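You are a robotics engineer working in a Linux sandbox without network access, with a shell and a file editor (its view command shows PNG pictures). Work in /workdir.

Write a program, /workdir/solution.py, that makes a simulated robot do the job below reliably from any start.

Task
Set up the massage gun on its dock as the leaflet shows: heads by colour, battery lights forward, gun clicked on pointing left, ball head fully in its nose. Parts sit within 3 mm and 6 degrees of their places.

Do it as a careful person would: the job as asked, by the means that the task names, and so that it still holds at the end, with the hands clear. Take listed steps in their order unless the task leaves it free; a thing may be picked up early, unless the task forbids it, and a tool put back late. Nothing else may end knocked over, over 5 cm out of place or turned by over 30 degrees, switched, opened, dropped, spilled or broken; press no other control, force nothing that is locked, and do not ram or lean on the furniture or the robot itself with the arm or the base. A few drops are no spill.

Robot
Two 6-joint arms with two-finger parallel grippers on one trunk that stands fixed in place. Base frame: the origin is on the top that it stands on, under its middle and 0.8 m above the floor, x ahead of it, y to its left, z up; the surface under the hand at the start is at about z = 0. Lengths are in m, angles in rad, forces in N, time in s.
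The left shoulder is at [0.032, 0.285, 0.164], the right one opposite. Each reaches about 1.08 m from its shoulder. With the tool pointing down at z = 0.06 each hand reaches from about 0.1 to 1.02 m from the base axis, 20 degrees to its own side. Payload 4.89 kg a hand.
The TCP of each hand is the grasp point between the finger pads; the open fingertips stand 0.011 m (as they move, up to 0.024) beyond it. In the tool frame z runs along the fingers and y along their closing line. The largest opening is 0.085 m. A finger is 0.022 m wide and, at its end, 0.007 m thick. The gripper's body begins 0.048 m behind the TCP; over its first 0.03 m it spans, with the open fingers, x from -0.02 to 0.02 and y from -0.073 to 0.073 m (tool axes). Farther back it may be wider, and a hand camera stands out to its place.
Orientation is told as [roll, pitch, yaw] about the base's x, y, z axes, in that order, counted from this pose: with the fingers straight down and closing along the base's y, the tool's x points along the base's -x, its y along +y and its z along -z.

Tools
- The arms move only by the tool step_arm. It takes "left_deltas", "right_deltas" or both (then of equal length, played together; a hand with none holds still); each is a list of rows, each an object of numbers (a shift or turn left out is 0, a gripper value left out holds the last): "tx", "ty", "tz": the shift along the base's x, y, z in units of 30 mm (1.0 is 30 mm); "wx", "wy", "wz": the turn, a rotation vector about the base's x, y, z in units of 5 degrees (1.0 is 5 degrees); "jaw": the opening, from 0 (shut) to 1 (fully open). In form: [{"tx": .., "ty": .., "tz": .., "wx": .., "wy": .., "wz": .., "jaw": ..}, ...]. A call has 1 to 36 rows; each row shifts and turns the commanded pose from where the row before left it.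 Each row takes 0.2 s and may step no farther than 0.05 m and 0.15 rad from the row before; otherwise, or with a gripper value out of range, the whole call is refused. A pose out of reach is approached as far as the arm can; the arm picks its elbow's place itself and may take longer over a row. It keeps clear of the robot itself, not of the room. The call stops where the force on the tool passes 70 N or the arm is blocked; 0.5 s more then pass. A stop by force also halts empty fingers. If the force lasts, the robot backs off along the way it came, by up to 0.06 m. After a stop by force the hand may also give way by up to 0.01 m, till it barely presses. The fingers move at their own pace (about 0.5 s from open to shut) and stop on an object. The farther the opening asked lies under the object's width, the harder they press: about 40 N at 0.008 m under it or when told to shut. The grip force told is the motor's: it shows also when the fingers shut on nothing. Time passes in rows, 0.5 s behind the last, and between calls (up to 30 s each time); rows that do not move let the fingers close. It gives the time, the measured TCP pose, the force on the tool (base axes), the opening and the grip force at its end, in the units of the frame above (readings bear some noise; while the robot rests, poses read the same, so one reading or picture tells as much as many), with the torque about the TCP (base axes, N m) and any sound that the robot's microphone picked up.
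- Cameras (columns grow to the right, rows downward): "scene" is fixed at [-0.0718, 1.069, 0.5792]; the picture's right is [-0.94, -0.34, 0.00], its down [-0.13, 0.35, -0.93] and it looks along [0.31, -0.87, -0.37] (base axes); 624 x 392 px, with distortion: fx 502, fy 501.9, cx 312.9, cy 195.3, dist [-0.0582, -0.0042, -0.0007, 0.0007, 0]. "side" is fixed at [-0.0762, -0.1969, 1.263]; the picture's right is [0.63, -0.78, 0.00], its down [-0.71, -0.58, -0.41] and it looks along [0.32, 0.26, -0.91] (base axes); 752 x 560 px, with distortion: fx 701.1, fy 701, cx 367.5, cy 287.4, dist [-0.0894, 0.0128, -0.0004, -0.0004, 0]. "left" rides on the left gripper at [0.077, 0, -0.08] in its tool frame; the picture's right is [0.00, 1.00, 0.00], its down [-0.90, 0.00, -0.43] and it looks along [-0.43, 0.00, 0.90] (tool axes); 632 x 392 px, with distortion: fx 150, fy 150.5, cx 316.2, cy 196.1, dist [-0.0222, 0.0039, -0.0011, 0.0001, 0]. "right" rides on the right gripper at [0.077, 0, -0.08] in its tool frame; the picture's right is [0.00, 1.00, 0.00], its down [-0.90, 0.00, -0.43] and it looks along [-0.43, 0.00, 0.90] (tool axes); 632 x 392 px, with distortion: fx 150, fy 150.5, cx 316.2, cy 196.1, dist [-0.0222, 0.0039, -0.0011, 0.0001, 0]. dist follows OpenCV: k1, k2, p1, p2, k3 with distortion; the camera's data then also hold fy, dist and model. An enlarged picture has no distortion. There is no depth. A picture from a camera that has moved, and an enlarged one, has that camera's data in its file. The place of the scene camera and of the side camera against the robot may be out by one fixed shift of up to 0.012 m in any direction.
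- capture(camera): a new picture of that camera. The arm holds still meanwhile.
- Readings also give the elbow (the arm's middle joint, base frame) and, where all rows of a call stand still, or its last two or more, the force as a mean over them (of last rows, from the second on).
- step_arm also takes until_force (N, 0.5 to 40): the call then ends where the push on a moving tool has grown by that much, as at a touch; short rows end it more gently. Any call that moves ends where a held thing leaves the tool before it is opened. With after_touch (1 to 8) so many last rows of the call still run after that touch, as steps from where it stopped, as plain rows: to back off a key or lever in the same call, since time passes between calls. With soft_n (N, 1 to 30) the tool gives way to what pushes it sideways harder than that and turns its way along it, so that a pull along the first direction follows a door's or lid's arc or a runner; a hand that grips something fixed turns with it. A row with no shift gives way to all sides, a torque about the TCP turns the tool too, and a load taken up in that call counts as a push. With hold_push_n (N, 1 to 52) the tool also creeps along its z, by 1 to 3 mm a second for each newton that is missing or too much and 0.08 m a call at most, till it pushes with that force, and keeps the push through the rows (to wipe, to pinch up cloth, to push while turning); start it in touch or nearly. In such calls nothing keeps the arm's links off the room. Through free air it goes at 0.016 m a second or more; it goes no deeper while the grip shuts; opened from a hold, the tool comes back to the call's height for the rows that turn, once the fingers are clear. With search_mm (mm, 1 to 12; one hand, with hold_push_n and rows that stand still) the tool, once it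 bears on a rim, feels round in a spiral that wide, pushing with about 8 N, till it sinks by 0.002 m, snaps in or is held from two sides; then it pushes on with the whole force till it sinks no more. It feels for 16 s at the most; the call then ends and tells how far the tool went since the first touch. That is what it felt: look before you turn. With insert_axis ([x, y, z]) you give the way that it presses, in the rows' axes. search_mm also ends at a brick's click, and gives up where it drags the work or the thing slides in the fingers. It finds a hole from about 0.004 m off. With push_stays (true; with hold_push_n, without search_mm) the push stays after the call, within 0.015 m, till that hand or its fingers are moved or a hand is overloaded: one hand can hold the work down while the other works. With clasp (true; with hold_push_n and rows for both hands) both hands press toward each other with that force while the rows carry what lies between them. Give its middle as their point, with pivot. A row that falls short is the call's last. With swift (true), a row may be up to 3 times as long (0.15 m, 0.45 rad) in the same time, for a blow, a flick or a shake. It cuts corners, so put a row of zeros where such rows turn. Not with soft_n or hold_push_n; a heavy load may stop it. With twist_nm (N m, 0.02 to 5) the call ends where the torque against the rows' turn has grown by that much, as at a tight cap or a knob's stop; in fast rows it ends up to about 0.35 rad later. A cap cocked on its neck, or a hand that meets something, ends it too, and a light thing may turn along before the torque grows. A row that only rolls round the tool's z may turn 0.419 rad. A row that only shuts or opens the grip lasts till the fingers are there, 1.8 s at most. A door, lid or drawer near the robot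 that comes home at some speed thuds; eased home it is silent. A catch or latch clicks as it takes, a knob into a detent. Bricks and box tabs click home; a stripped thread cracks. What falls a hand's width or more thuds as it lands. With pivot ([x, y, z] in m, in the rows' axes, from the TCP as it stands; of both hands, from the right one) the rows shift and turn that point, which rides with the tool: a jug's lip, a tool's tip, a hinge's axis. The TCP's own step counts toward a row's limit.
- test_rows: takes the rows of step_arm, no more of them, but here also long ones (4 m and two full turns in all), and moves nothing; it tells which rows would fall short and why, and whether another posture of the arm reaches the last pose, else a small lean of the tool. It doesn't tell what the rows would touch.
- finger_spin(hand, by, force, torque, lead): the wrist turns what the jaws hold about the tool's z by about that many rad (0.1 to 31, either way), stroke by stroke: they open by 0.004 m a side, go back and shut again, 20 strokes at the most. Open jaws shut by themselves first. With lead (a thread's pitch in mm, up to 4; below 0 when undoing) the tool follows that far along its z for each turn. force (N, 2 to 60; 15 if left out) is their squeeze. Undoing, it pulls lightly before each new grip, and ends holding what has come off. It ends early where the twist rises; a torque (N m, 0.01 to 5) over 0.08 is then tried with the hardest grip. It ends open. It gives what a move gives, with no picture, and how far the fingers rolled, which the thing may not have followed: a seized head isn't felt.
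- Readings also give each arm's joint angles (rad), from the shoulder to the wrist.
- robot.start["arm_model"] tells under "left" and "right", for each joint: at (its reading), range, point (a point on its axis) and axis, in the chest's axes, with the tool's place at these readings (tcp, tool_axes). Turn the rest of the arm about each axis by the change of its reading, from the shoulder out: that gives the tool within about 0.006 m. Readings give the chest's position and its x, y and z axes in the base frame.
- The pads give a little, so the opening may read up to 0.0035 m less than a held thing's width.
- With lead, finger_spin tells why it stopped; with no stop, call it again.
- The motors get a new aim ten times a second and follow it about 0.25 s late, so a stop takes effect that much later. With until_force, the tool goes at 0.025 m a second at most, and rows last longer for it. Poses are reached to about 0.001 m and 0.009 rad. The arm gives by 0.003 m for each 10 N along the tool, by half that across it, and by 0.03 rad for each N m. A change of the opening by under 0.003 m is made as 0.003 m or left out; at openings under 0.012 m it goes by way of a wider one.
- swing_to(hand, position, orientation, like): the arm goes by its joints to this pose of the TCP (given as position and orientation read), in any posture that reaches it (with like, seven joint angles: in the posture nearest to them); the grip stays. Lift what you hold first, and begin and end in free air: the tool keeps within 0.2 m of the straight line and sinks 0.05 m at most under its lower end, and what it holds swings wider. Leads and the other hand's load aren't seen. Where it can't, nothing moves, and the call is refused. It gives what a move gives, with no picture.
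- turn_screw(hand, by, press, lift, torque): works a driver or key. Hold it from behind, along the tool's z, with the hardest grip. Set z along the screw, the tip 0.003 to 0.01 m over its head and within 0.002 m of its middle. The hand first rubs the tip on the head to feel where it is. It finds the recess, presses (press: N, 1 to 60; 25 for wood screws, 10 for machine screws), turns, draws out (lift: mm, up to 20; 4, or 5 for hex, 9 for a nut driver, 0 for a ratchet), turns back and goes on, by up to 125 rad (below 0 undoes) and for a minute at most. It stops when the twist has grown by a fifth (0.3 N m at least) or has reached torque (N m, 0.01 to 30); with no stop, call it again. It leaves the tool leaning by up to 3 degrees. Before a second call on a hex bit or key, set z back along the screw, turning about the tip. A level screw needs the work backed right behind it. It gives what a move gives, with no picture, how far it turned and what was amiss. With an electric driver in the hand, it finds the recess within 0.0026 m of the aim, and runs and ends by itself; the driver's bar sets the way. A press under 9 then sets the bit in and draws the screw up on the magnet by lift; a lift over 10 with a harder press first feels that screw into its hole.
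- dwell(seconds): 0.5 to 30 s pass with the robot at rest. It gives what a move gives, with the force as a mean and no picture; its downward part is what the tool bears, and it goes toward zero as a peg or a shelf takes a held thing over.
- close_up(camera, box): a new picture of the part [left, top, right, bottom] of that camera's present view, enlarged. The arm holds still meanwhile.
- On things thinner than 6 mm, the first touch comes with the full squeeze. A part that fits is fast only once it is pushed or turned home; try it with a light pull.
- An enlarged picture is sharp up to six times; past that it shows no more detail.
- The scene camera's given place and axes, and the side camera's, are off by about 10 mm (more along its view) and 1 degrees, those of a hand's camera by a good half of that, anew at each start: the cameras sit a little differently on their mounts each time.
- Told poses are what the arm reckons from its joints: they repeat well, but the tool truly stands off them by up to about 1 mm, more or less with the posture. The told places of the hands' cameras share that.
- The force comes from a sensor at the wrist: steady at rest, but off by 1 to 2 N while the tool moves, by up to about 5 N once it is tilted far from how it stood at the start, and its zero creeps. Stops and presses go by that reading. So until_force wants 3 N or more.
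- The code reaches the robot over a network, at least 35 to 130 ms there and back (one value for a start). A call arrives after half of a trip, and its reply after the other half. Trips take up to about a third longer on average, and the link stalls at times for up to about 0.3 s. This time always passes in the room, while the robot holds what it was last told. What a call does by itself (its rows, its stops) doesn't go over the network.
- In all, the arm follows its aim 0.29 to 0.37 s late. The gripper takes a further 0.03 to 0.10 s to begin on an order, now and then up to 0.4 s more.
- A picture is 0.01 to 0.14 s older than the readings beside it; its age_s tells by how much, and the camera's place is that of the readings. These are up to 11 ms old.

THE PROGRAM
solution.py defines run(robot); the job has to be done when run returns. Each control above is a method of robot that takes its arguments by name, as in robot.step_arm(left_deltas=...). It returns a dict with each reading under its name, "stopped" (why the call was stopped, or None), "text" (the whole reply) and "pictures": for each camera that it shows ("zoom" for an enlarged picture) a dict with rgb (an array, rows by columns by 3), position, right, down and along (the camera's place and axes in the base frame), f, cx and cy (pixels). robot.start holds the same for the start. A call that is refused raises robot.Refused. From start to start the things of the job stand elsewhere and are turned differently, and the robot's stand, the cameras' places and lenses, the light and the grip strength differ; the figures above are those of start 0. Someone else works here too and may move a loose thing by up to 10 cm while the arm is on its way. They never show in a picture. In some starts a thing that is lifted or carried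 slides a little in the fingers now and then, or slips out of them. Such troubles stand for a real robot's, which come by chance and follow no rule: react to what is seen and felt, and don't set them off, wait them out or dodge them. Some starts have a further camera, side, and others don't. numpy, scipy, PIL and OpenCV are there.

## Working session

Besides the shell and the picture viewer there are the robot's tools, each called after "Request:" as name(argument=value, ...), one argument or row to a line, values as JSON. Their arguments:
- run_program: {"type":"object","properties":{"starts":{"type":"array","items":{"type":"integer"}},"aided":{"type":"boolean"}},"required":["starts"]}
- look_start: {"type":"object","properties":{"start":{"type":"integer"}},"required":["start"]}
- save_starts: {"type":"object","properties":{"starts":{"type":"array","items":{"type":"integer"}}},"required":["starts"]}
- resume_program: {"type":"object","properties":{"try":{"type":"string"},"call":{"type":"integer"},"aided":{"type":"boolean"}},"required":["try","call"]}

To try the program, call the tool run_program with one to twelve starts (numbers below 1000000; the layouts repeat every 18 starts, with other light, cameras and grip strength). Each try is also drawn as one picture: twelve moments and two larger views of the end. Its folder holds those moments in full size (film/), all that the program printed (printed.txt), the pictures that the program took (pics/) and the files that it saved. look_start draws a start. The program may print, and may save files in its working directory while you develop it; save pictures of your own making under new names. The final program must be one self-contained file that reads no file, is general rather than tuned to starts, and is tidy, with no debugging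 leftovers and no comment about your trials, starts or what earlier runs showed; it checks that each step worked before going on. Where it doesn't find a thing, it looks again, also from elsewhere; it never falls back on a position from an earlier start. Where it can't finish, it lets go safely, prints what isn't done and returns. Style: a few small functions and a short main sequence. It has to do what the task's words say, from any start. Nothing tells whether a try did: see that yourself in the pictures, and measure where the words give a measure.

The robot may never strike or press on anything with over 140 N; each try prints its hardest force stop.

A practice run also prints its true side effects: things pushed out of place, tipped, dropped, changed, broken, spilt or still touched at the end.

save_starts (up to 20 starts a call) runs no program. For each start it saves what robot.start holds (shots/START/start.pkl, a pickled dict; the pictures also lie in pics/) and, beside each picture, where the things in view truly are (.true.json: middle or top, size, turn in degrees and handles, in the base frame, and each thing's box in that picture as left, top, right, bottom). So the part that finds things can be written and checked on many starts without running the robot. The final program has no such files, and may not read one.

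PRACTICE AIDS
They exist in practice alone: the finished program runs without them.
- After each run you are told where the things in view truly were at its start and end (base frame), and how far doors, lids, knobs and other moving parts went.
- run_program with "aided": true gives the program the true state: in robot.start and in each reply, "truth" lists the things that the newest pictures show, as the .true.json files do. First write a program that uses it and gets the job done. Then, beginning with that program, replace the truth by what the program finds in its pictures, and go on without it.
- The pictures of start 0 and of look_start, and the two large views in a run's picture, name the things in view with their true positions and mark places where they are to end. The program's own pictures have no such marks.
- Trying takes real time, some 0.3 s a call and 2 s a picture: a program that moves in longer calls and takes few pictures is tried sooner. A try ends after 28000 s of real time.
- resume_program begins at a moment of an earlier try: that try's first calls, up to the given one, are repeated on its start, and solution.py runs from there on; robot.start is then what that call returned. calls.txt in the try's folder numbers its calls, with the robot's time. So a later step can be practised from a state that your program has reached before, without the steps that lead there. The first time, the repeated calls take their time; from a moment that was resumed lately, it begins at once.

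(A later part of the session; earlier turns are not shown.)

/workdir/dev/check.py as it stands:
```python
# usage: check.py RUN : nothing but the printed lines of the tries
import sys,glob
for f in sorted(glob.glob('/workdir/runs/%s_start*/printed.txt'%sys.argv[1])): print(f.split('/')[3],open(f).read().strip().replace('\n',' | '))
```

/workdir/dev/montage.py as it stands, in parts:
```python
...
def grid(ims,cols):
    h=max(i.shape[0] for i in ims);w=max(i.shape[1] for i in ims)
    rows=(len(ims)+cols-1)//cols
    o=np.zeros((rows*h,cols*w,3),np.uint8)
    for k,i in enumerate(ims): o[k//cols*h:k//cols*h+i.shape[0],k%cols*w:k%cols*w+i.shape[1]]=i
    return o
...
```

Request:
run_program(
  starts=[488,489,490,491,492,495,498,499,500,501,502,503],
)

```text
start 488: the program ran to its end; ended at 852 s after 369 calls; force stops 0; side effects: none; picture: runs/038_start488/film.png
truly, at the start (base frame, m): flat massage head middle [0.433, -0.072, 0.033], turned -92.0 degrees; bullet massage head middle [0.431, 0.113, 0.043], turned 87.0 degrees; fork massage head middle [0.395, -0.188, 0.047], turned -90.0 degrees; wedge massage head middle [0.395, 0.032, 0.046], turned -90.0 degrees; cushion massage head middle [0.395, -0.133, 0.041], turned -90.0 degrees; spiked massage head middle [0.395, -0.023, 0.041], turned -90.0 degrees; battery pack middle [0.313, 0.245, 0.059], turned -107.0 degrees; ball massage head middle [0.25, 0.181, 0.029], turned -90.0 degrees; massage gun middle [0.319, -0.31, 0.032], turned 13.0 degrees; mat spray trigger middle [0.41, -0.419, 0.18], turned to -0.0 degrees (shut 0.0, open 20.0); foam roller middle [0.58, -0.46, 0.165], turned 0.0 degrees; mat spray middle [0.44, -0.415, 0.112], turned 8.0 degrees; massage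 gun leaflet middle [0.568, -0.05, 0.133], turned -90.0 degrees; sponge middle [0.325, -0.425, 0.016]; add key middle [0.231, -0.405, 0.059], slid to -0.0 (shut 0.0, open 0.002); start key middle [0.231, -0.445, 0.059], slid to -0.0 (shut 0.0, open 0.002)
truly, at the end (base frame, m): flat massage head middle [0.294, -0.038, 0.049], turned -72.0 degrees; bullet massage head middle [0.294, -0.095, 0.059], turned 118.0 degrees; fork massage head middle [0.294, -0.152, 0.059], turned -90.0 degrees; wedge massage head middle [0.236, -0.038, 0.058], turned -90.0 degrees; cushion massage head middle [0.237, -0.095, 0.053], turned -67.0 degrees; spiked massage head middle [0.236, -0.152, 0.053], turned -89.0 degrees; battery pack middle [0.265, 0.038, 0.065], turned -90.0 degrees; ball massage head middle [0.265, 0.129, 0.16], turned 116.0 degrees; massage gun middle [0.265, 0.05, 0.141], turned -90.0 degrees; mat spray trigger middle [0.41, -0.419, 0.18], turned to -0.0 degrees (shut 0.0, open 20.0); foam roller middle [0.58, -0.46, 0.165], turned 0.0 degrees; massage ball middle [0.532, -0.608, 0.038], turned 0.0 degrees; massage ball middle [0.532, -0.672, 0.038], turned 0.0 degrees; mat spray middle [0.44, -0.415, 0.112], turned 8.0 degrees; massage ball middle [0.587, -0.64, 0.038], turned 0.0 degrees; ball bowl middle [0.55, -0.64, 0.028], turned 0.0 degrees
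truly, parts that move: mat spray trigger turns from 0 (shut) to 20 (open) degrees: -0 at the start, -0 to -0 on the way, -0 at the end; add key slides from 0 (shut) to 2 (open) mm: -0 at the start, -0 to -0 on the way, -0 at the end; start key slides from 0 (shut) to 2 (open) mm: -0 at the start, -0 to -0 on the way, -0 at the end; clear key slides from 0 (shut) to 2 (open) mm: -0 at the start, -0 to -0 on the way, -0 at the end
fork head: the right hand was stopped: stopped in row 2 (right hand): the held thing left the tool; the commanded pose is now the measured one
fork head: the right hand was stopped: stopped in row 2 (right hand): the held thing left the tool; the commanded pose is now the measured one
battery: the right hand was stopped: stopped in row 3 (right hand): the held thing left the tool; the commanded pose is now the measured one
gun: the left hand was stopped: stopped in row 2 (left hand): the held thing left the tool; the commanded pose is now the measured one
The massage gun is set up.

start 489: the program ran to its end; ended at 585 s after 274 calls; force stops 0; side effects: none; picture: runs/038_start489/film.png
truly, at the start (base frame, m): flat massage head middle [0.395, -0.128, 0.037], turned -90.0 degrees; bullet massage head middle [0.323, 0.067, 0.043], turned 108.0 degrees; fork massage head middle [0.395, -0.238, 0.047], turned -90.0 degrees; wedge massage head middle [0.437, 0.011, 0.042], turned 87.0 degrees; cushion massage head middle [0.395, -0.183, 0.041], turned -90.0 degrees; spiked massage head middle [0.44, -0.078, 0.037], turned -96.0 degrees; battery pack middle [0.395, 0.149, 0.059], turned -166.0 degrees; ball massage head middle [0.25, 0.131, 0.029], turned -90.0 degrees; massage gun middle [0.278, -0.332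, 0.053], turned 0.0 degrees; mat spray trigger middle [0.41, -0.469, 0.18], turned to -0.0 degrees (shut 0.0, open 20.0); foam roller middle [0.58, -0.51, 0.165], turned 0.0 degrees; mat spray middle [0.44, -0.465, 0.112], turned 8.0 degrees; massage gun leaflet middle [0.568, -0.1, 0.133], turned -90.0 degrees; massage ball middle [0.532, -0.658, 0.038], turned 0.0 degrees; massage ball middle [0.587, -0.69, 0.038], turned 0.0 degrees; stretch strap middle [0.381, -0.649, 0.019], its own corners [[0.218, -0.615, 0.002], [0.411, -0.67, 0.001], [0.411, -0.67, 0.041], [0.218, -0.575, 0.002]], 21% lying open
truly, at the end (base frame, m): flat massage head middle [0.294, -0.088, 0.049], turned -120.0 degrees; bullet massage head middle [0.294, -0.145, 0.059], turned 104.0 degrees; fork massage head middle [0.294, -0.202, 0.059], turned -90.0 degrees; wedge massage head middle [0.236, -0.088, 0.058], turned 90.0 degrees; cushion massage head middle [0.236, -0.145, 0.053], turned -58.0 degrees; spiked massage head middle [0.236, -0.202, 0.053], turned -90.0 degrees; battery pack middle [0.265, -0.013, 0.065], turned -90.0 degrees; ball massage head middle [0.265, 0.078, 0.16], turned 111.0 degrees; massage gun middle [0.265, -0.001, 0.141], turned -90.0 degrees; mat spray trigger middle [0.41, -0.469, 0.18], turned to -0.0 degrees (shut 0.0, open 20.0); foam roller middle [0.58, -0.51, 0.165], turned 0.0 degrees; mat spray middle [0.44, -0.465, 0.112], turned 8.0 degrees; massage ball middle [0.532, -0.658, 0.038], turned 0.0 degrees; massage ball middle [0.532, -0.722, 0.038], turned 0.0 degrees; massage ball middle [0.587, -0.69, 0.038], turned 0.0 degrees; stretch strap middle [0.381, -0.649, 0.019], its own corners [[0.218, -0.615, 0.002], [0.411, -0.67, 0.001], [0.411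, -0.67, 0.041], [0.218, -0.575, 0.002]], 21% lying open
truly, parts that move: mat spray trigger turns from 0 (shut) to 20 (open) degrees: -0 at the start, -0 to -0 on the way, -0 at the end; add key slides from 0 (shut) to 2 (open) mm: -0 at the start, -0 to -0 on the way, -0 at the end; middle bench drawer slides from 0 (shut) to 360 (open) mm: 0 at the start, 0 to 0 on the way, 0 at the end; start key slides from 0 (shut) to 2 (open) mm: -0 at the start, -0 to -0 on the way, -0 at the end; clear key slides from 0 (shut) to 2 (open) mm: -0 at the start, -0 to -0 on the way, -0 at the end
The massage gun is set up.

start 490: the program ran to its end; ended at 613 s after 305 calls; force stops 0; side effects: none; picture: runs/038_start490/film.png
truly, at the start (base frame, m): flat massage head middle [0.395, -0.028, 0.037], turned -90.0 degrees; bullet massage head middle [0.395, 0.138, 0.047], turned -90.0 degrees; fork massage head middle [0.395, -0.138, 0.047], turned -90.0 degrees; wedge massage head middle [0.395, 0.082, 0.046], turned -90.0 degrees; cushion massage head middle [0.395, -0.083, 0.041], turned -90.0 degrees; spiked massage head middle [0.395, 0.027, 0.041], turned -90.0 degrees; battery pack middle [0.448, 0.267, 0.059], turned -1.0 degrees; ball massage head middle [0.25, 0.231, 0.029], turned -90.0 degrees; massage gun middle [0.278, -0.232, 0.053], turned 0.0 degrees; mat spray trigger middle [0.41, -0.369, 0.18], turned to -0.0 degrees (shut 0.0, open 20.0); foam roller middle [0.58, -0.41, 0.165], turned 0.0 degrees; mat spray middle [0.44, -0.365, 0.112], turned 8.0 degrees; massage gun leaflet middle [0.568, 0.0, 0.133], turned -90.0 degrees; sponge middle [0.325, -0.375, 0.016]; add key middle [0.231, -0.355, 0.059], slid to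 -0.0 (shut 0.0, open 0.002); start key middle [0.231, -0.395, 0.059], slid to -0.0 (shut 0.0, open 0.002)
truly, at the end (base frame, m): flat massage head middle [0.294, 0.012, 0.049], turned -88.0 degrees; bullet massage head middle [0.294, -0.045, 0.059], turned -86.0 degrees; fork massage head middle [0.294, -0.102, 0.059], turned -90.0 degrees; wedge massage head middle [0.236, 0.012, 0.058], turned -90.0 degrees; cushion massage head middle [0.236, -0.045, 0.053], turned -74.0 degrees; spiked massage head middle [0.236, -0.102, 0.053], turned -90.0 degrees; battery pack middle [0.265, 0.088, 0.065], turned -90.0 degrees; ball massage head middle [0.265, 0.179, 0.159], turned 134.0 degrees; massage gun middle [0.265, 0.1, 0.141], turned -90.0 degrees; foam roller middle [0.58, -0.41, 0.165], turned 0.0 degrees; mat spray trigger middle [0.41, -0.369, 0.18], turned to -0.0 degrees (shut 0.0, open 20.0); massage ball middle [0.532, -0.622, 0.038], turned 0.0 degrees; massage ball middle [0.532, -0.558, 0.038], turned 0.0 degrees; massage ball middle [0.587, -0.59, 0.038], turned 0.0 degrees; ball bowl middle [0.55, -0.59, 0.028], turned 0.0 degrees; stretch strap middle [0.381, -0.549, 0.019], its own corners [[0.218, -0.515, 0.002], [0.411, -0.57, 0.001], [0.411, -0.57, 0.041], [0.218, -0.475, 0.002]], 21% lying open
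truly, parts that move: mat spray trigger turns from 0 (shut) to 20 (open) degrees: -0 at the start, -0 to -0 on the way, -0 at the end; add key slides from 0 (shut) to 2 (open) mm: -0 at the start, -0 to -0 on the way, -0 at the end; start key slides from 0 (shut) to 2 (open) mm: -0 at the start, -0 to -0 on the way, -0 at the end; clear key slides from 0 (shut) to 2 (open) mm: -0 at the start, -0 to -0 on the way, -0 at the end
The massage gun is set up.

start 491: the simulator could not run this start; take another

start 492: the program ran to its end; ended at 544 s after 250 calls; force stops 0; side effects: none; picture: runs/038_start492/film.png
truly, at the start (base frame, m): flat massage head middle [0.395, -0.178, 0.037], turned -90.0 degrees; bullet massage head middle [0.35, 0.056, 0.021], turned 45.0 degrees; fork massage head middle [0.328, -0.317, 0.043], turned 154.0 degrees; wedge massage head middle [0.442, -0.019, 0.042], turned 6.0 degrees; cushion massage head middle [0.361, -0.253, 0.037], turned -160.0 degrees; spiked massage head middle [0.395, -0.123, 0.041], turned -90.0 degrees; battery pack middle [0.452, 0.116, 0.059], turned -33.0 degrees; ball massage head middle [0.25, 0.081, 0.029], turned -90.0 degrees; massage gun middle [0.278, -0.382, 0.053], turned 0.0 degrees; mat spray trigger middle [0.41, -0.519, 0.18], turned to -0.0 degrees (shut 0.0, open 20.0); foam roller middle [0.58, -0.56, 0.165], turned 0.0 degrees; mat spray middle [0.44, -0.515, 0.112], turned 8.0 degrees; massage gun leaflet middle [0.568, -0.15, 0.133], turned -90.0 degrees; charging dock middle [0.265, -0.15, 0.026], turned -90.0 degrees; massage gun work board middle [0.32, -0.15, 0.016], turned -90.0 degrees; sponge middle [0.325, -0.525, 0.016]
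truly, at the end (base frame, m): flat massage head middle [0.294, -0.138, 0.049], turned -108.0 degrees; bullet massage head middle [0.294, -0.195, 0.059], turned 70.0 degrees; fork massage head middle [0.294, -0.252, 0.059], turned 90.0 degrees; wedge massage head middle [0.236, -0.138, 0.058], turned -90.0 degrees; cushion massage head middle [0.236, -0.195, 0.053], turned -124.0 degrees; spiked massage head middle [0.236, -0.252, 0.053], turned -90.0 degrees; battery pack middle [0.265, -0.062, 0.065], turned -90.0 degrees; ball massage head middle [0.265, 0.028, 0.16], turned 95.0 degrees; massage gun middle [0.265, -0.05, 0.141], turned -90.0 degrees; mat spray trigger middle [0.41, -0.519, 0.18], turned to -0.0 degrees (shut 0.0, open 20.0); foam roller middle [0.58, -0.56, 0.165], turned 0.0 degrees; mat spray middle [0.44, -0.515, 0.112], turned 8.0 degrees; massage ball middle [0.532, -0.708, 0.038], turned 0.0 degrees; stretch strap middle [0.381, -0.699, 0.019], its own corners [[0.218, -0.665, 0.002], [0.411, -0.72, 0.001], [0.411, -0.72, 0.041], [0.218, -0.625, 0.002]], 21% lying open; massage ball middle [0.532, -0.772, 0.038], turned 0.0 degrees; massage ball middle [0.587, -0.74, 0.038], turned 0.0 degrees
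truly, parts that move: mat spray trigger turns from 0 (shut) to 20 (open) degrees: -0 at the start, -0 to -0 on the way, -0 at the end; add key slides from 0 (shut) to 2 (open) mm: -0 at the start, -0 to -0 on the way, -0 at the end; start key slides from 0 (shut) to 2 (open) mm: -0 at the start, -0 to -0 on the way, -0 at the end; clear key slides from 0 (shut) to 2 (open) mm: -0 at the start, -0 to -0 on the way, -0 at the end
The massage gun is set up.

start 495: the program ran to its end; ended at 894 s after 378 calls; force stops 0; side effects: none; picture: runs/038_start495/film.png
truly, at the start (base frame, m): flat massage head middle [0.395, -0.078, 0.037], turned -90.0 degrees; bullet massage head middle [0.352, 0.121, 0.043], turned -159.0 degrees; fork massage head middle [0.366, -0.19, 0.046], turned -90.0 degrees; wedge massage head middle [0.362, 0.065, 0.042], turned -5.0 degrees; cushion massage head middle [0.424, -0.145, 0.041], turned 8.0 degrees; spiked massage head middle [0.395, -0.023, 0.041], turned -90.0 degrees; battery pack middle [0.343, 0.275, 0.053], turned -100.0 degrees; ball massage head middle [0.25, 0.181, 0.029], turned -90.0 degrees; massage gun middle [0.352, -0.307, 0.032], turned -128.0 degrees; foam roller middle [0.581, -0.46, 0.165], turned 0.0 degrees; mat spray trigger middle [0.41, -0.419, 0.18], turned to -0.0 degrees (shut 0.0, open 20.0); mat spray middle [0.44, -0.415, 0.112], turned 8.0 degrees; massage gun leaflet middle [0.568, -0.05, 0.133], turned -90.0 degrees; massage ball middle [0.532, -0.608, 0.038], turned 0.0 degrees; massage ball middle [0.587, -0.64, 0.038], turned 0.0 degrees; ball bowl middle [0.55, -0.64, 0.028], turned 0.0 degrees
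truly, at the end (base frame, m): flat massage head middle [0.294, -0.038, 0.049], turned -91.0 degrees; bullet massage head middle [0.294, -0.095, 0.059], turned -91.0 degrees; fork massage head middle [0.294, -0.152, 0.059], turned -90.0 degrees; wedge massage head middle [0.236, -0.038, 0.058], turned -90.0 degrees; cushion massage head middle [0.236, -0.095, 0.053], turned 40.0 degrees; spiked massage head middle [0.236, -0.152, 0.053], turned -90.0 degrees; battery pack middle [0.265, 0.038, 0.065], turned -91.0 degrees; ball massage head middle [0.266, 0.129, 0.16], turned 104.0 degrees; massage gun middle [0.265, 0.05, 0.141], turned -91.0 degrees; mat spray trigger middle [0.41, -0.419, 0.18], turned to -0.0 degrees (shut 0.0, open 20.0); foam roller middle [0.581, -0.46, 0.165], turned 0.0 degrees; massage ball middle [0.532, -0.608, 0.038], turned 0.0 degrees; massage ball middle [0.532, -0.672, 0.038], turned 0.0 degrees; mat spray middle [0.44, -0.415, 0.112], turned 8.0 degrees; massage ball middle [0.587, -0.64, 0.038], turned 0.0 degrees; ball bowl middle [0.55, -0.64, 0.028], turned 0.0 degrees
truly, parts that move: mat spray trigger turns from 0 (shut) to 20 (open) degrees: -0 at the start, -0 to -0 on the way, -0 at the end; middle bench drawer slides from 0 (shut) to 360 (open) mm: 0 at the start, 0 to 0 on the way, 0 at the end; add key slides from 0 (shut) to 2 (open) mm: -0 at the start, -0 to -0 on the way, -0 at the end; start key slides from 0 (shut) to 2 (open) mm: -0 at the start, -0 to -0 on the way, -0 at the end; clear key slides from 0 (shut) to 2 (open) mm: -0 at the start, -0 to -0 on the way, -0 at the end
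battery: the right hand was stopped: stopped in row 6 (right hand): the held thing left the tool; the commanded pose is now the measured one
The massage gun is set up.

start 498: the program ran to its end; ended at 603 s after 285 calls; force stops 0; side effects: none; picture: runs/038_start498/film.png
truly, at the start (base frame, m): flat massage head middle [0.395, -0.178, 0.037], turned -90.0 degrees; bullet massage head middle [0.395, -0.012, 0.047], turned -90.0 degrees; fork massage head middle [0.361, -0.296, 0.043], turned -109.0 degrees; wedge massage head middle [0.395, -0.068, 0.046], turned -90.0 degrees; cushion massage head middle [0.395, -0.233, 0.041], turned -90.0 degrees; spiked massage head middle [0.395, -0.123, 0.041], turned -90.0 degrees; battery pack middle [0.452, 0.105, 0.059], turned 99.0 degrees; ball massage head middle [0.25, 0.081, 0.029], turned -90.0 degrees; massage gun middle [0.257, -0.369, 0.032], turned -177.0 degrees; mat spray trigger middle [0.41, -0.519, 0.18], turned to -0.0 degrees (shut 0.0, open 20.0); mat spray middle [0.44, -0.515, 0.112], turned 8.0 degrees; foam roller middle [0.58, -0.56, 0.165], turned 0.0 degrees; massage gun leaflet middle [0.568, -0.15, 0.133], turned -90.0 degrees; massage gun work board middle [0.32, -0.15, 0.016], turned -90.0 degrees; charging dock middle [0.265, -0.15, 0.026], turned -90.0 degrees; add key middle [0.231, -0.505, 0.059], slid to -0.0 (shut 0.0, open 0.002)
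truly, at the end (base frame, m): flat massage head middle [0.294, -0.138, 0.049], turned -117.0 degrees; bullet massage head middle [0.294, -0.195, 0.059], turned -97.0 degrees; fork massage head middle [0.294, -0.252, 0.059], turned -90.0 degrees; wedge massage head middle [0.236, -0.138, 0.058], turned -90.0 degrees; cushion massage head middle [0.236, -0.195, 0.053], turned -58.0 degrees; spiked massage head middle [0.236, -0.252, 0.053], turned -161.0 degrees; battery pack middle [0.265, -0.062, 0.065], turned -90.0 degrees; ball massage head middle [0.265, 0.029, 0.16], turned 111.0 degrees; massage gun middle [0.265, -0.05, 0.141], turned -90.0 degrees; mat spray trigger middle [0.41, -0.519, 0.18], turned to -0.0 degrees (shut 0.0, open 20.0); foam roller middle [0.58, -0.56, 0.165], turned 0.0 degrees; mat spray middle [0.44, -0.515, 0.112], turned 8.0 degrees; massage ball middle [0.532, -0.708, 0.038], turned 0.0 degrees; stretch strap middle [0.381, -0.699, 0.019], its own corners [[0.218, -0.665, 0.002], [0.411, -0.72, 0.001], [0.411, -0.72, 0.041], [0.218, -0.625, 0.002]], 21% lying open; massage ball middle [0.532, -0.772, 0.038], turned 0.0 degrees; massage ball middle [0.587, -0.74, 0.038], turned 0.0 degrees
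truly, parts that move: mat spray trigger turns from 0 (shut) to 20 (open) degrees: -0 at the start, -0 to -0 on the way, -0 at the end; add key slides from 0 (shut) to 2 (open) mm: -0 at the start, -0 to -0 on the way, -0 at the end; start key slides from 0 (shut) to 2 (open) mm: -0 at the start, -0 to -0 on the way, -0 at the end; clear key slides from 0 (shut) to 2 (open) mm: -0 at the start, -0 to -0 on the way, -0 at the end
The massage gun is set up.

start 499: the program ran to its end; ended at 585 s after 266 calls; force stops 0; side effects: none; picture: runs/038_start499/film.png
truly, at the start (base frame, m): flat massage head middle [0.395, -0.028, 0.037], turned -90.0 degrees; bullet massage head middle [0.439, 0.139, 0.043], turned 105.0 degrees; fork massage head middle [0.395, -0.138, 0.047], turned -90.0 degrees; wedge massage head middle [0.395, 0.082, 0.046], turned -90.0 degrees; cushion massage head middle [0.395, -0.083, 0.041], turned -90.0 degrees; spiked massage head middle [0.427, 0.029, 0.037], turned 107.0 degrees; battery pack middle [0.314, 0.179, 0.059], turned -125.0 degrees; ball massage head middle [0.25, 0.231, 0.029], turned -90.0 degrees; massage gun middle [0.349, -0.238, 0.032], turned -121.0 degrees; mat spray trigger middle [0.41, -0.369, 0.18], turned to -0.0 degrees (shut 0.0, open 20.0); foam roller middle [0.58, -0.41, 0.165], turned 0.0 degrees; mat spray middle [0.44, -0.365, 0.112], turned 8.0 degrees; massage gun leaflet middle [0.568, 0.0, 0.133], turned -90.0 degrees; sponge middle [0.325, -0.375, 0.016]; add key middle [0.231, -0.355, 0.059], slid to -0.0 (shut 0.0, open 0.002); start key middle [0.231, -0.395, 0.059], slid to -0.0 (shut 0.0, open 0.002)
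truly, at the end (base frame, m): flat massage head middle [0.294, 0.012, 0.049], turned -89.0 degrees; bullet massage head middle [0.294, -0.045, 0.059], turned 148.0 degrees; fork massage head middle [0.295, -0.102, 0.059], turned -90.0 degrees; wedge massage head middle [0.236, 0.012, 0.058], turned -90.0 degrees; cushion massage head middle [0.236, -0.045, 0.053], turned -68.0 degrees; spiked massage head middle [0.236, -0.102, 0.053], turned 126.0 degrees; battery pack middle [0.266, 0.088, 0.065], turned -90.0 degrees; ball massage head middle [0.265, 0.179, 0.159], turned 118.0 degrees; massage gun middle [0.266, 0.1, 0.141], turned -90.0 degrees; foam roller middle [0.58, -0.41, 0.165], turned 0.0 degrees; mat spray trigger middle [0.41, -0.369, 0.18], turned to -0.0 degrees (shut 0.0, open 20.0); massage ball middle [0.532, -0.622, 0.038], turned 0.0 degrees; massage ball middle [0.532, -0.558, 0.038], turned 0.0 degrees; massage ball middle [0.587, -0.59, 0.038], turned 0.0 degrees; ball bowl middle [0.55, -0.59, 0.028], turned 0.0 degrees; stretch strap middle [0.381, -0.549, 0.019], its own corners [[0.218, -0.515, 0.002], [0.411, -0.57, 0.001], [0.411, -0.57, 0.041], [0.218, -0.475, 0.002]], 21% lying open
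truly, parts that move: mat spray trigger turns from 0 (shut) to 20 (open) degrees: -0 at the start, -0 to -0 on the way, -0 at the end; add key slides from 0 (shut) to 2 (open) mm: -0 at the start, -0 to -0 on the way, -0 at the end; start key slides from 0 (shut) to 2 (open) mm: -0 at the start, -0 to -0 on the way, -0 at the end; clear key slides from 0 (shut) to 2 (open) mm: -0 at the start, -0 to -0 on the way, -0 at the end
The massage gun is set up.

start 500: the program ran to its end; ended at 604 s after 261 calls; force stops 0; side effects: none; picture: runs/038_start500/film.png
truly, at the start (base frame, m): flat massage head middle [0.395, 0.022, 0.037], turned -90.0 degrees; bullet massage head middle [0.433, 0.172, 0.043], turned 172.0 degrees; fork massage head middle [0.395, -0.088, 0.047], turned -90.0 degrees; wedge massage head middle [0.395, 0.132, 0.046], turned -90.0 degrees; cushion massage head middle [0.395, -0.033, 0.041], turned -90.0 degrees; spiked massage head middle [0.395, 0.077, 0.041], turned -90.0 degrees; battery pack middle [0.316, 0.257, 0.059], turned 121.0 degrees; ball massage head middle [0.25, 0.281, 0.029], turned -90.0 degrees; massage gun middle [0.278, -0.182, 0.053], turned 0.0 degrees; mat spray trigger middle [0.41, -0.319, 0.18], turned to -0.0 degrees (shut 0.0, open 20.0); foam roller middle [0.58, -0.36, 0.165], turned 0.0 degrees; mat spray middle [0.44, -0.315, 0.112], turned 8.0 degrees; massage gun leaflet middle [0.568, 0.05, 0.133], turned -90.0 degrees; sponge middle [0.325, -0.325, 0.016]; yoga block middle [0.572, 0.488, 0.038], turned 84.0 degrees; add key middle [0.231, -0.305, 0.059], slid to -0.0 (shut 0.0, open 0.002)
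truly, at the end (base frame, m): flat massage head middle [0.294, 0.062, 0.049], turned -102.0 degrees; bullet massage head middle [0.294, 0.005, 0.059], turned -146.0 degrees; fork massage head middle [0.294, -0.052, 0.059], turned -90.0 degrees; wedge massage head middle [0.236, 0.062, 0.058], turned -90.0 degrees; cushion massage head middle [0.236, 0.005, 0.053], turned -86.0 degrees; spiked massage head middle [0.236, -0.052, 0.053], turned -89.0 degrees; battery pack middle [0.265, 0.138, 0.065], turned -91.0 degrees; ball massage head middle [0.266, 0.229, 0.159], turned 130.0 degrees; massage gun middle [0.265, 0.15, 0.141], turned -91.0 degrees; foam roller middle [0.58, -0.36, 0.165], turned 0.0 degrees; massage ball middle [0.532, -0.572, 0.038], turned 0.0 degrees; mat spray trigger middle [0.41, -0.319, 0.18], turned to -0.0 degrees (shut 0.0, open 20.0); massage ball middle [0.532, -0.508, 0.038], turned 0.0 degrees; massage ball middle [0.587, -0.54, 0.038], turned 0.0 degrees; ball bowl middle [0.55, -0.54, 0.028], turned 0.0 degrees; yoga block middle [0.572, 0.488, 0.038], turned 84.0 degrees
truly, parts that move: mat spray trigger turns from 0 (shut) to 20 (open) degrees: -0 at the start, -0 to -0 on the way, -0 at the end; add key slides from 0 (shut) to 2 (open) mm: -0 at the start, -0 to -0 on the way, -0 at the end; start key slides from 0 (shut) to 2 (open) mm: -0 at the start, -0 to -0 on the way, -0 at the end; middle bench drawer slides from 0 (shut) to 360 (open) mm: 0 at the start, 0 to 0 on the way, 0 at the end; clear key slides from 0 (shut) to 2 (open) mm: -0 at the start, -0 to -0 on the way, -0 at the end
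The massage gun is set up.

start 501: the program ran to its end; ended at 603 s after 278 calls; force stops 0; side effects: none; picture: runs/038_start501/film.png
truly, at the start (base frame, m): flat massage head middle [0.395, -0.078, 0.037], turned -90.0 degrees; bullet massage head middle [0.431, 0.085, 0.043], turned -75.0 degrees; fork massage head middle [0.395, -0.188, 0.047], turned -90.0 degrees; wedge massage head middle [0.453, 0.039, 0.033], turned -12.0 degrees; cushion massage head middle [0.438, -0.132, 0.037], turned -8.0 degrees; spiked massage head middle [0.395, -0.023, 0.041], turned -90.0 degrees; battery pack middle [0.402, 0.211, 0.059], turned -18.0 degrees; ball massage head middle [0.25, 0.181, 0.029], turned -94.0 degrees; massage gun middle [0.278, -0.282, 0.053], turned 0.0 degrees; mat spray trigger middle [0.41, -0.419, 0.18], turned to -0.0 degrees (shut 0.0, open 20.0); foam roller middle [0.58, -0.46, 0.165], turned 0.0 degrees; mat spray middle [0.44, -0.415, 0.112], turned 8.0 degrees; massage gun leaflet middle [0.568, -0.05, 0.133], turned -90.0 degrees; sponge middle [0.325, -0.425, 0.016]; add key middle [0.231, -0.405, 0.059], slid to -0.0 (shut 0.0, open 0.002); start key middle [0.231, -0.445, 0.059], slid to -0.0 (shut 0.0, open 0.002)
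truly, at the end (base frame, m): flat massage head middle [0.294, -0.038, 0.049], turned -93.0 degrees; bullet massage head middle [0.294, -0.094, 0.059], turned -70.0 degrees; fork massage head middle [0.294, -0.152, 0.059], turned -90.0 degrees; wedge massage head middle [0.236, -0.038, 0.058], turned -93.0 degrees; cushion massage head middle [0.236, -0.095, 0.053], turned 36.0 degrees; spiked massage head middle [0.236, -0.152, 0.053], turned -89.0 degrees; battery pack middle [0.265, 0.038, 0.065], turned -91.0 degrees; ball massage head middle [0.266, 0.129, 0.16], turned 84.0 degrees; massage gun middle [0.265, 0.05, 0.141], turned -91.0 degrees; mat spray trigger middle [0.41, -0.419, 0.18], turned to -0.0 degrees (shut 0.0, open 20.0); foam roller middle [0.58, -0.46, 0.165], turned 0.0 degrees; massage ball middle [0.532, -0.608, 0.038], turned 0.0 degrees; massage ball middle [0.532, -0.672, 0.038], turned 0.0 degrees; mat spray middle [0.44, -0.415, 0.112], turned 8.0 degrees; massage ball middle [0.587, -0.64, 0.038], turned 0.0 degrees; ball bowl middle [0.55, -0.64, 0.028], turned 0.0 degrees
truly, parts that move: mat spray trigger turns from 0 (shut) to 20 (open) degrees: -0 at the start, -0 to -0 on the way, -0 at the end; add key slides from 0 (shut) to 2 (open) mm: -0 at the start, -0 to -0 on the way, -0 at the end; start key slides from 0 (shut) to 2 (open) mm: -0 at the start, -0 to -0 on the way, -0 at the end; clear key slides from 0 (shut) to 2 (open) mm: -0 at the start, -0 to -0 on the way, -0 at the end
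The massage gun is set up.

start 502: the program ran to its end; ended at 658 s after 283 calls; force stops 0; side effects: none; picture: runs/038_start502/film.png
truly, at the start (base frame, m): flat massage head middle [0.395, -0.028, 0.037], turned -90.0 degrees; bullet massage head middle [0.395, 0.138, 0.047], turned -90.0 degrees; fork massage head middle [0.395, -0.138, 0.047], turned -90.0 degrees; wedge massage head middle [0.439, 0.054, 0.042], turned -73.0 degrees; cushion massage head middle [0.395, -0.083, 0.041], turned -90.0 degrees; spiked massage head middle [0.395, 0.027, 0.041], turned -90.0 degrees; battery pack middle [0.38, 0.269, 0.059], turned 24.0 degrees; ball massage head middle [0.25, 0.231, 0.029], turned -90.0 degrees; massage gun middle [0.355, -0.246, 0.032], turned 11.0 degrees; mat spray trigger middle [0.41, -0.369, 0.18], turned to -0.0 degrees (shut 0.0, open 20.0); foam roller middle [0.58, -0.41, 0.165], turned 0.0 degrees; mat spray middle [0.44, -0.365, 0.112], turned 8.0 degrees; massage gun leaflet middle [0.568, 0.013, 0.133], turned -90.0 degrees; sponge middle [0.325, -0.375, 0.016]; add key middle [0.231, -0.355, 0.059], slid to -0.0 (shut 0.0, open 0.002); start key middle [0.231, -0.395, 0.059], slid to -0.0 (shut 0.0, open 0.002)
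truly, at the end (base frame, m): flat massage head middle [0.294, 0.012, 0.049], turned -100.0 degrees; bullet massage head middle [0.294, -0.045, 0.059], turned -94.0 degrees; fork massage head middle [0.294, -0.102, 0.059], turned -90.0 degrees; wedge massage head middle [0.236, 0.012, 0.058], turned -90.0 degrees; cushion massage head middle [0.236, -0.045, 0.053], turned -72.0 degrees; spiked massage head middle [0.236, -0.102, 0.053], turned -90.0 degrees; battery pack middle [0.265, 0.088, 0.065], turned -90.0 degrees; ball massage head middle [0.265, 0.179, 0.159], turned 123.0 degrees; massage gun middle [0.265, 0.1, 0.141], turned -90.0 degrees; foam roller middle [0.58, -0.41, 0.165], turned 0.0 degrees; mat spray trigger middle [0.41, -0.369, 0.18], turned to -0.0 degrees (shut 0.0, open 20.0); massage ball middle [0.532, -0.622, 0.038], turned 0.0 degrees; massage ball middle [0.532, -0.558, 0.038], turned 0.0 degrees; massage ball middle [0.587, -0.59, 0.038], turned 0.0 degrees; ball bowl middle [0.55, -0.59, 0.028], turned 0.0 degrees; stretch strap middle [0.381, -0.549, 0.019], its own corners [[0.218, -0.515, 0.002], [0.411, -0.57, 0.001], [0.411, -0.57, 0.041], [0.218, -0.475, 0.002]], 21% lying open
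truly, parts that move: mat spray trigger turns from 0 (shut) to 20 (open) degrees: -0 at the start, -0 to -0 on the way, -0 at the end; add key slides from 0 (shut) to 2 (open) mm: -0 at the start, -0 to -0 on the way, -0 at the end; start key slides from 0 (shut) to 2 (open) mm: -0 at the start, -0 to -0 on the way, -0 at the end; clear key slides from 0 (shut) to 2 (open) mm: -0 at the start, -0 to -0 on the way, -0 at the end
The massage gun is set up.

start 503: the program ran to its end; ended at 572 s after 265 calls; force stops 0; side effects: none; picture: runs/038_start503/film.png
truly, at the start (base frame, m): flat massage head middle [0.395, -0.078, 0.037], turned -90.0 degrees; bullet massage head middle [0.356, 0.116, 0.043], turned -104.0 degrees; fork massage head middle [0.395, -0.188, 0.047], turned -90.0 degrees; wedge massage head middle [0.359, 0.028, 0.042], turned 67.0 degrees; cushion massage head middle [0.395, -0.133, 0.041], turned -90.0 degrees; spiked massage head middle [0.395, -0.023, 0.041], turned -90.0 degrees; battery pack middle [0.4, 0.209, 0.059], turned -179.0 degrees; ball massage head middle [0.25, 0.181, 0.029], turned -90.0 degrees; massage gun middle [0.249, -0.319, 0.032], turned 118.0 degrees; mat spray trigger middle [0.41, -0.419, 0.18], turned to -0.0 degrees (shut 0.0, open 20.0); massage gun leaflet middle [0.568, -0.05, 0.133], turned -90.0 degrees; mat spray middle [0.44, -0.415, 0.112], turned 8.0 degrees; foam roller middle [0.58, -0.46, 0.165], turned 0.0 degrees; sponge middle [0.325, -0.425, 0.016]; add key middle [0.231, -0.405, 0.059], slid to -0.0 (shut 0.0, open 0.002); start key middle [0.231, -0.445, 0.059], slid to -0.0 (shut 0.0, open 0.002)
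truly, at the end (base frame, m): flat massage head middle [0.294, -0.039, 0.049], turned -105.0 degrees; bullet massage head middle [0.294, -0.095, 0.059], turned -51.0 degrees; fork massage head middle [0.294, -0.152, 0.059], turned -90.0 degrees; wedge massage head middle [0.236, -0.038, 0.058], turned 90.0 degrees; cushion massage head middle [0.236, -0.095, 0.053], turned -70.0 degrees; spiked massage head middle [0.236, -0.152, 0.053], turned -90.0 degrees; battery pack middle [0.266, 0.038, 0.065], turned -90.0 degrees; ball massage head middle [0.265, 0.129, 0.159], turned 62.0 degrees; massage gun middle [0.266, 0.05, 0.141], turned -90.0 degrees; mat spray trigger middle [0.41, -0.419, 0.18], turned to -0.0 degrees (shut 0.0, open 20.0); foam roller middle [0.58, -0.46, 0.165], turned 0.0 degrees; massage ball middle [0.532, -0.608, 0.038], turned 0.0 degrees; massage ball middle [0.532, -0.672, 0.038], turned 0.0 degrees; mat spray middle [0.44, -0.415, 0.112], turned 8.0 degrees; massage ball middle [0.587, -0.64, 0.038], turned 0.0 degrees; ball bowl middle [0.55, -0.64, 0.028], turned 0.0 degrees
truly, parts that move: mat spray trigger turns from 0 (shut) to 20 (open) degrees: -0 at the start, -0 to -0 on the way, -0 at the end; add key slides from 0 (shut) to 2 (open) mm: -0 at the start, -0 to -0 on the way, -0 at the end; start key slides from 0 (shut) to 2 (open) mm: -0 at the start, -0 to -0 on the way, -0 at the end; clear key slides from 0 (shut) to 2 (open) mm: -0 at the start, -0 to -0 on the way, -0 at the end
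The massage gun is set up.
```

View /workdir/runs/038_start488/film.png

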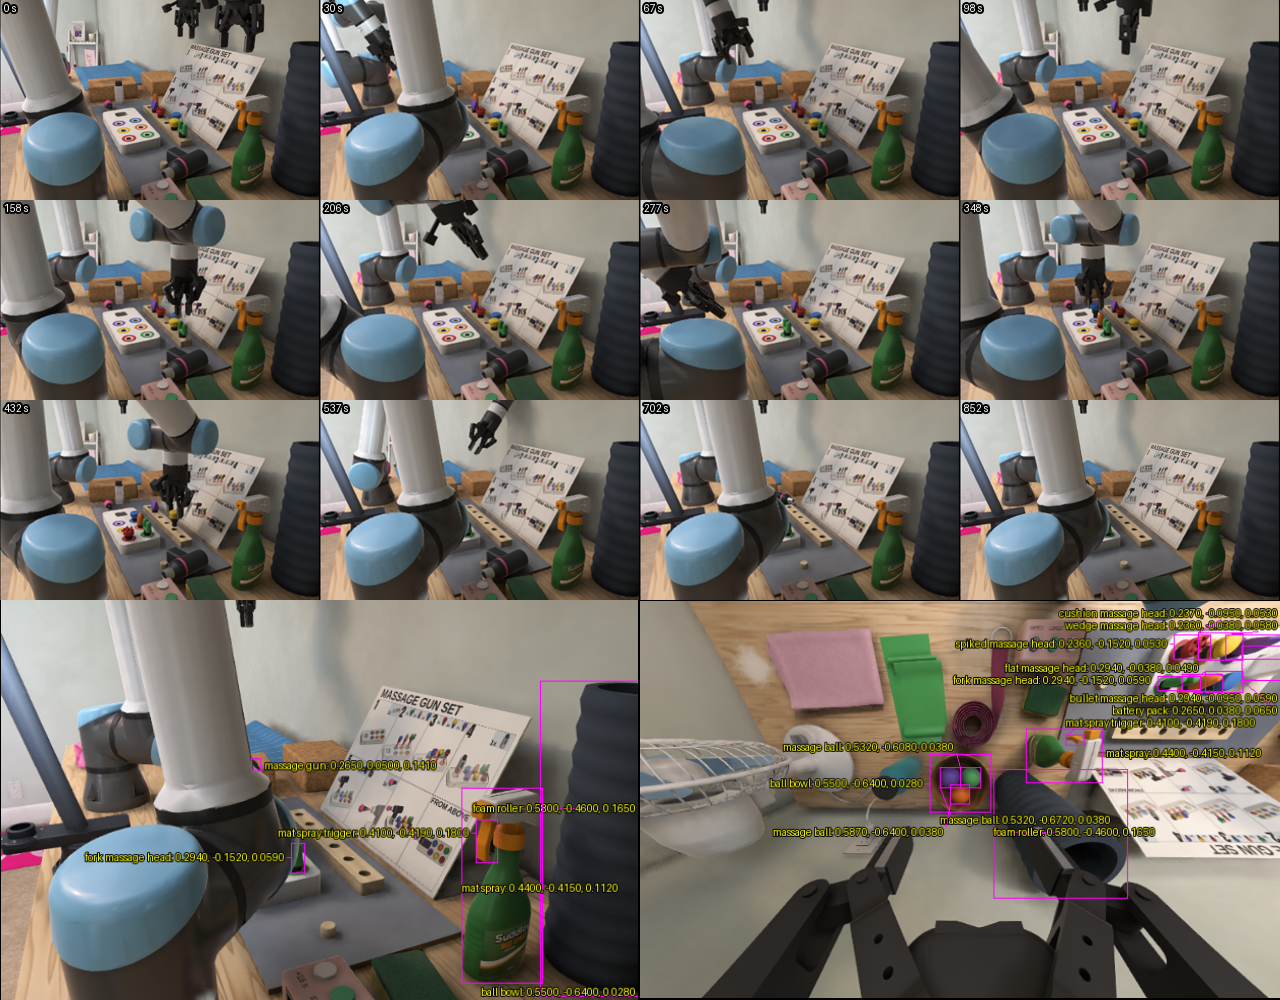

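```bash
cd /workdir && cmp solution.py dev/final_v6.py && cmp solution.py runs/038_start488/solution.py && echo same; python3 dev/check.py 038 | cut -c1-160; ls runs/038_start495/pics | grep png | tail -4
```

```text
same
038_start488 fork head: the right hand was stopped: stopped in row 2 (right hand): the held thing left the tool; the commanded pose is now the measured one | fo
038_start489 The massage gun is set up.
038_start490 The massage gun is set up.
038_start492 The massage gun is set up.
038_start495 battery: the right hand was stopped: stopped in row 6 (right hand): the held thing left the tool; the commanded pose is now the measured one | The 
038_start498 The massage gun is set up.
038_start499 The massage gun is set up.
038_start500 The massage gun is set up.
038_start501 The massage gun is set up.
038_start502 The massage gun is set up.
038_start503 The massage gun is set up.
415_zoom.png
417_zoom.png
420_zoom.png
422_zoom.png
```

```bash
cd /workdir && python3 - <<'E'
import glob,cv2,sys
sys.path.insert(0,'dev')
from montage import grid
ims=[]
for s in (488,495,501):
    for f in sorted(glob.glob('runs/038_start%d/pics/*_zoom.png'%s))[-3::2]:
        im=cv2.imread(f); cv2.putText(im,str(s),(4,18),0,0.6,(0,255,255),2); ims.append(im)
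cv2.imwrite('/tmp/g.png',grid(ims,2))
E
```

```text
(no output)
```

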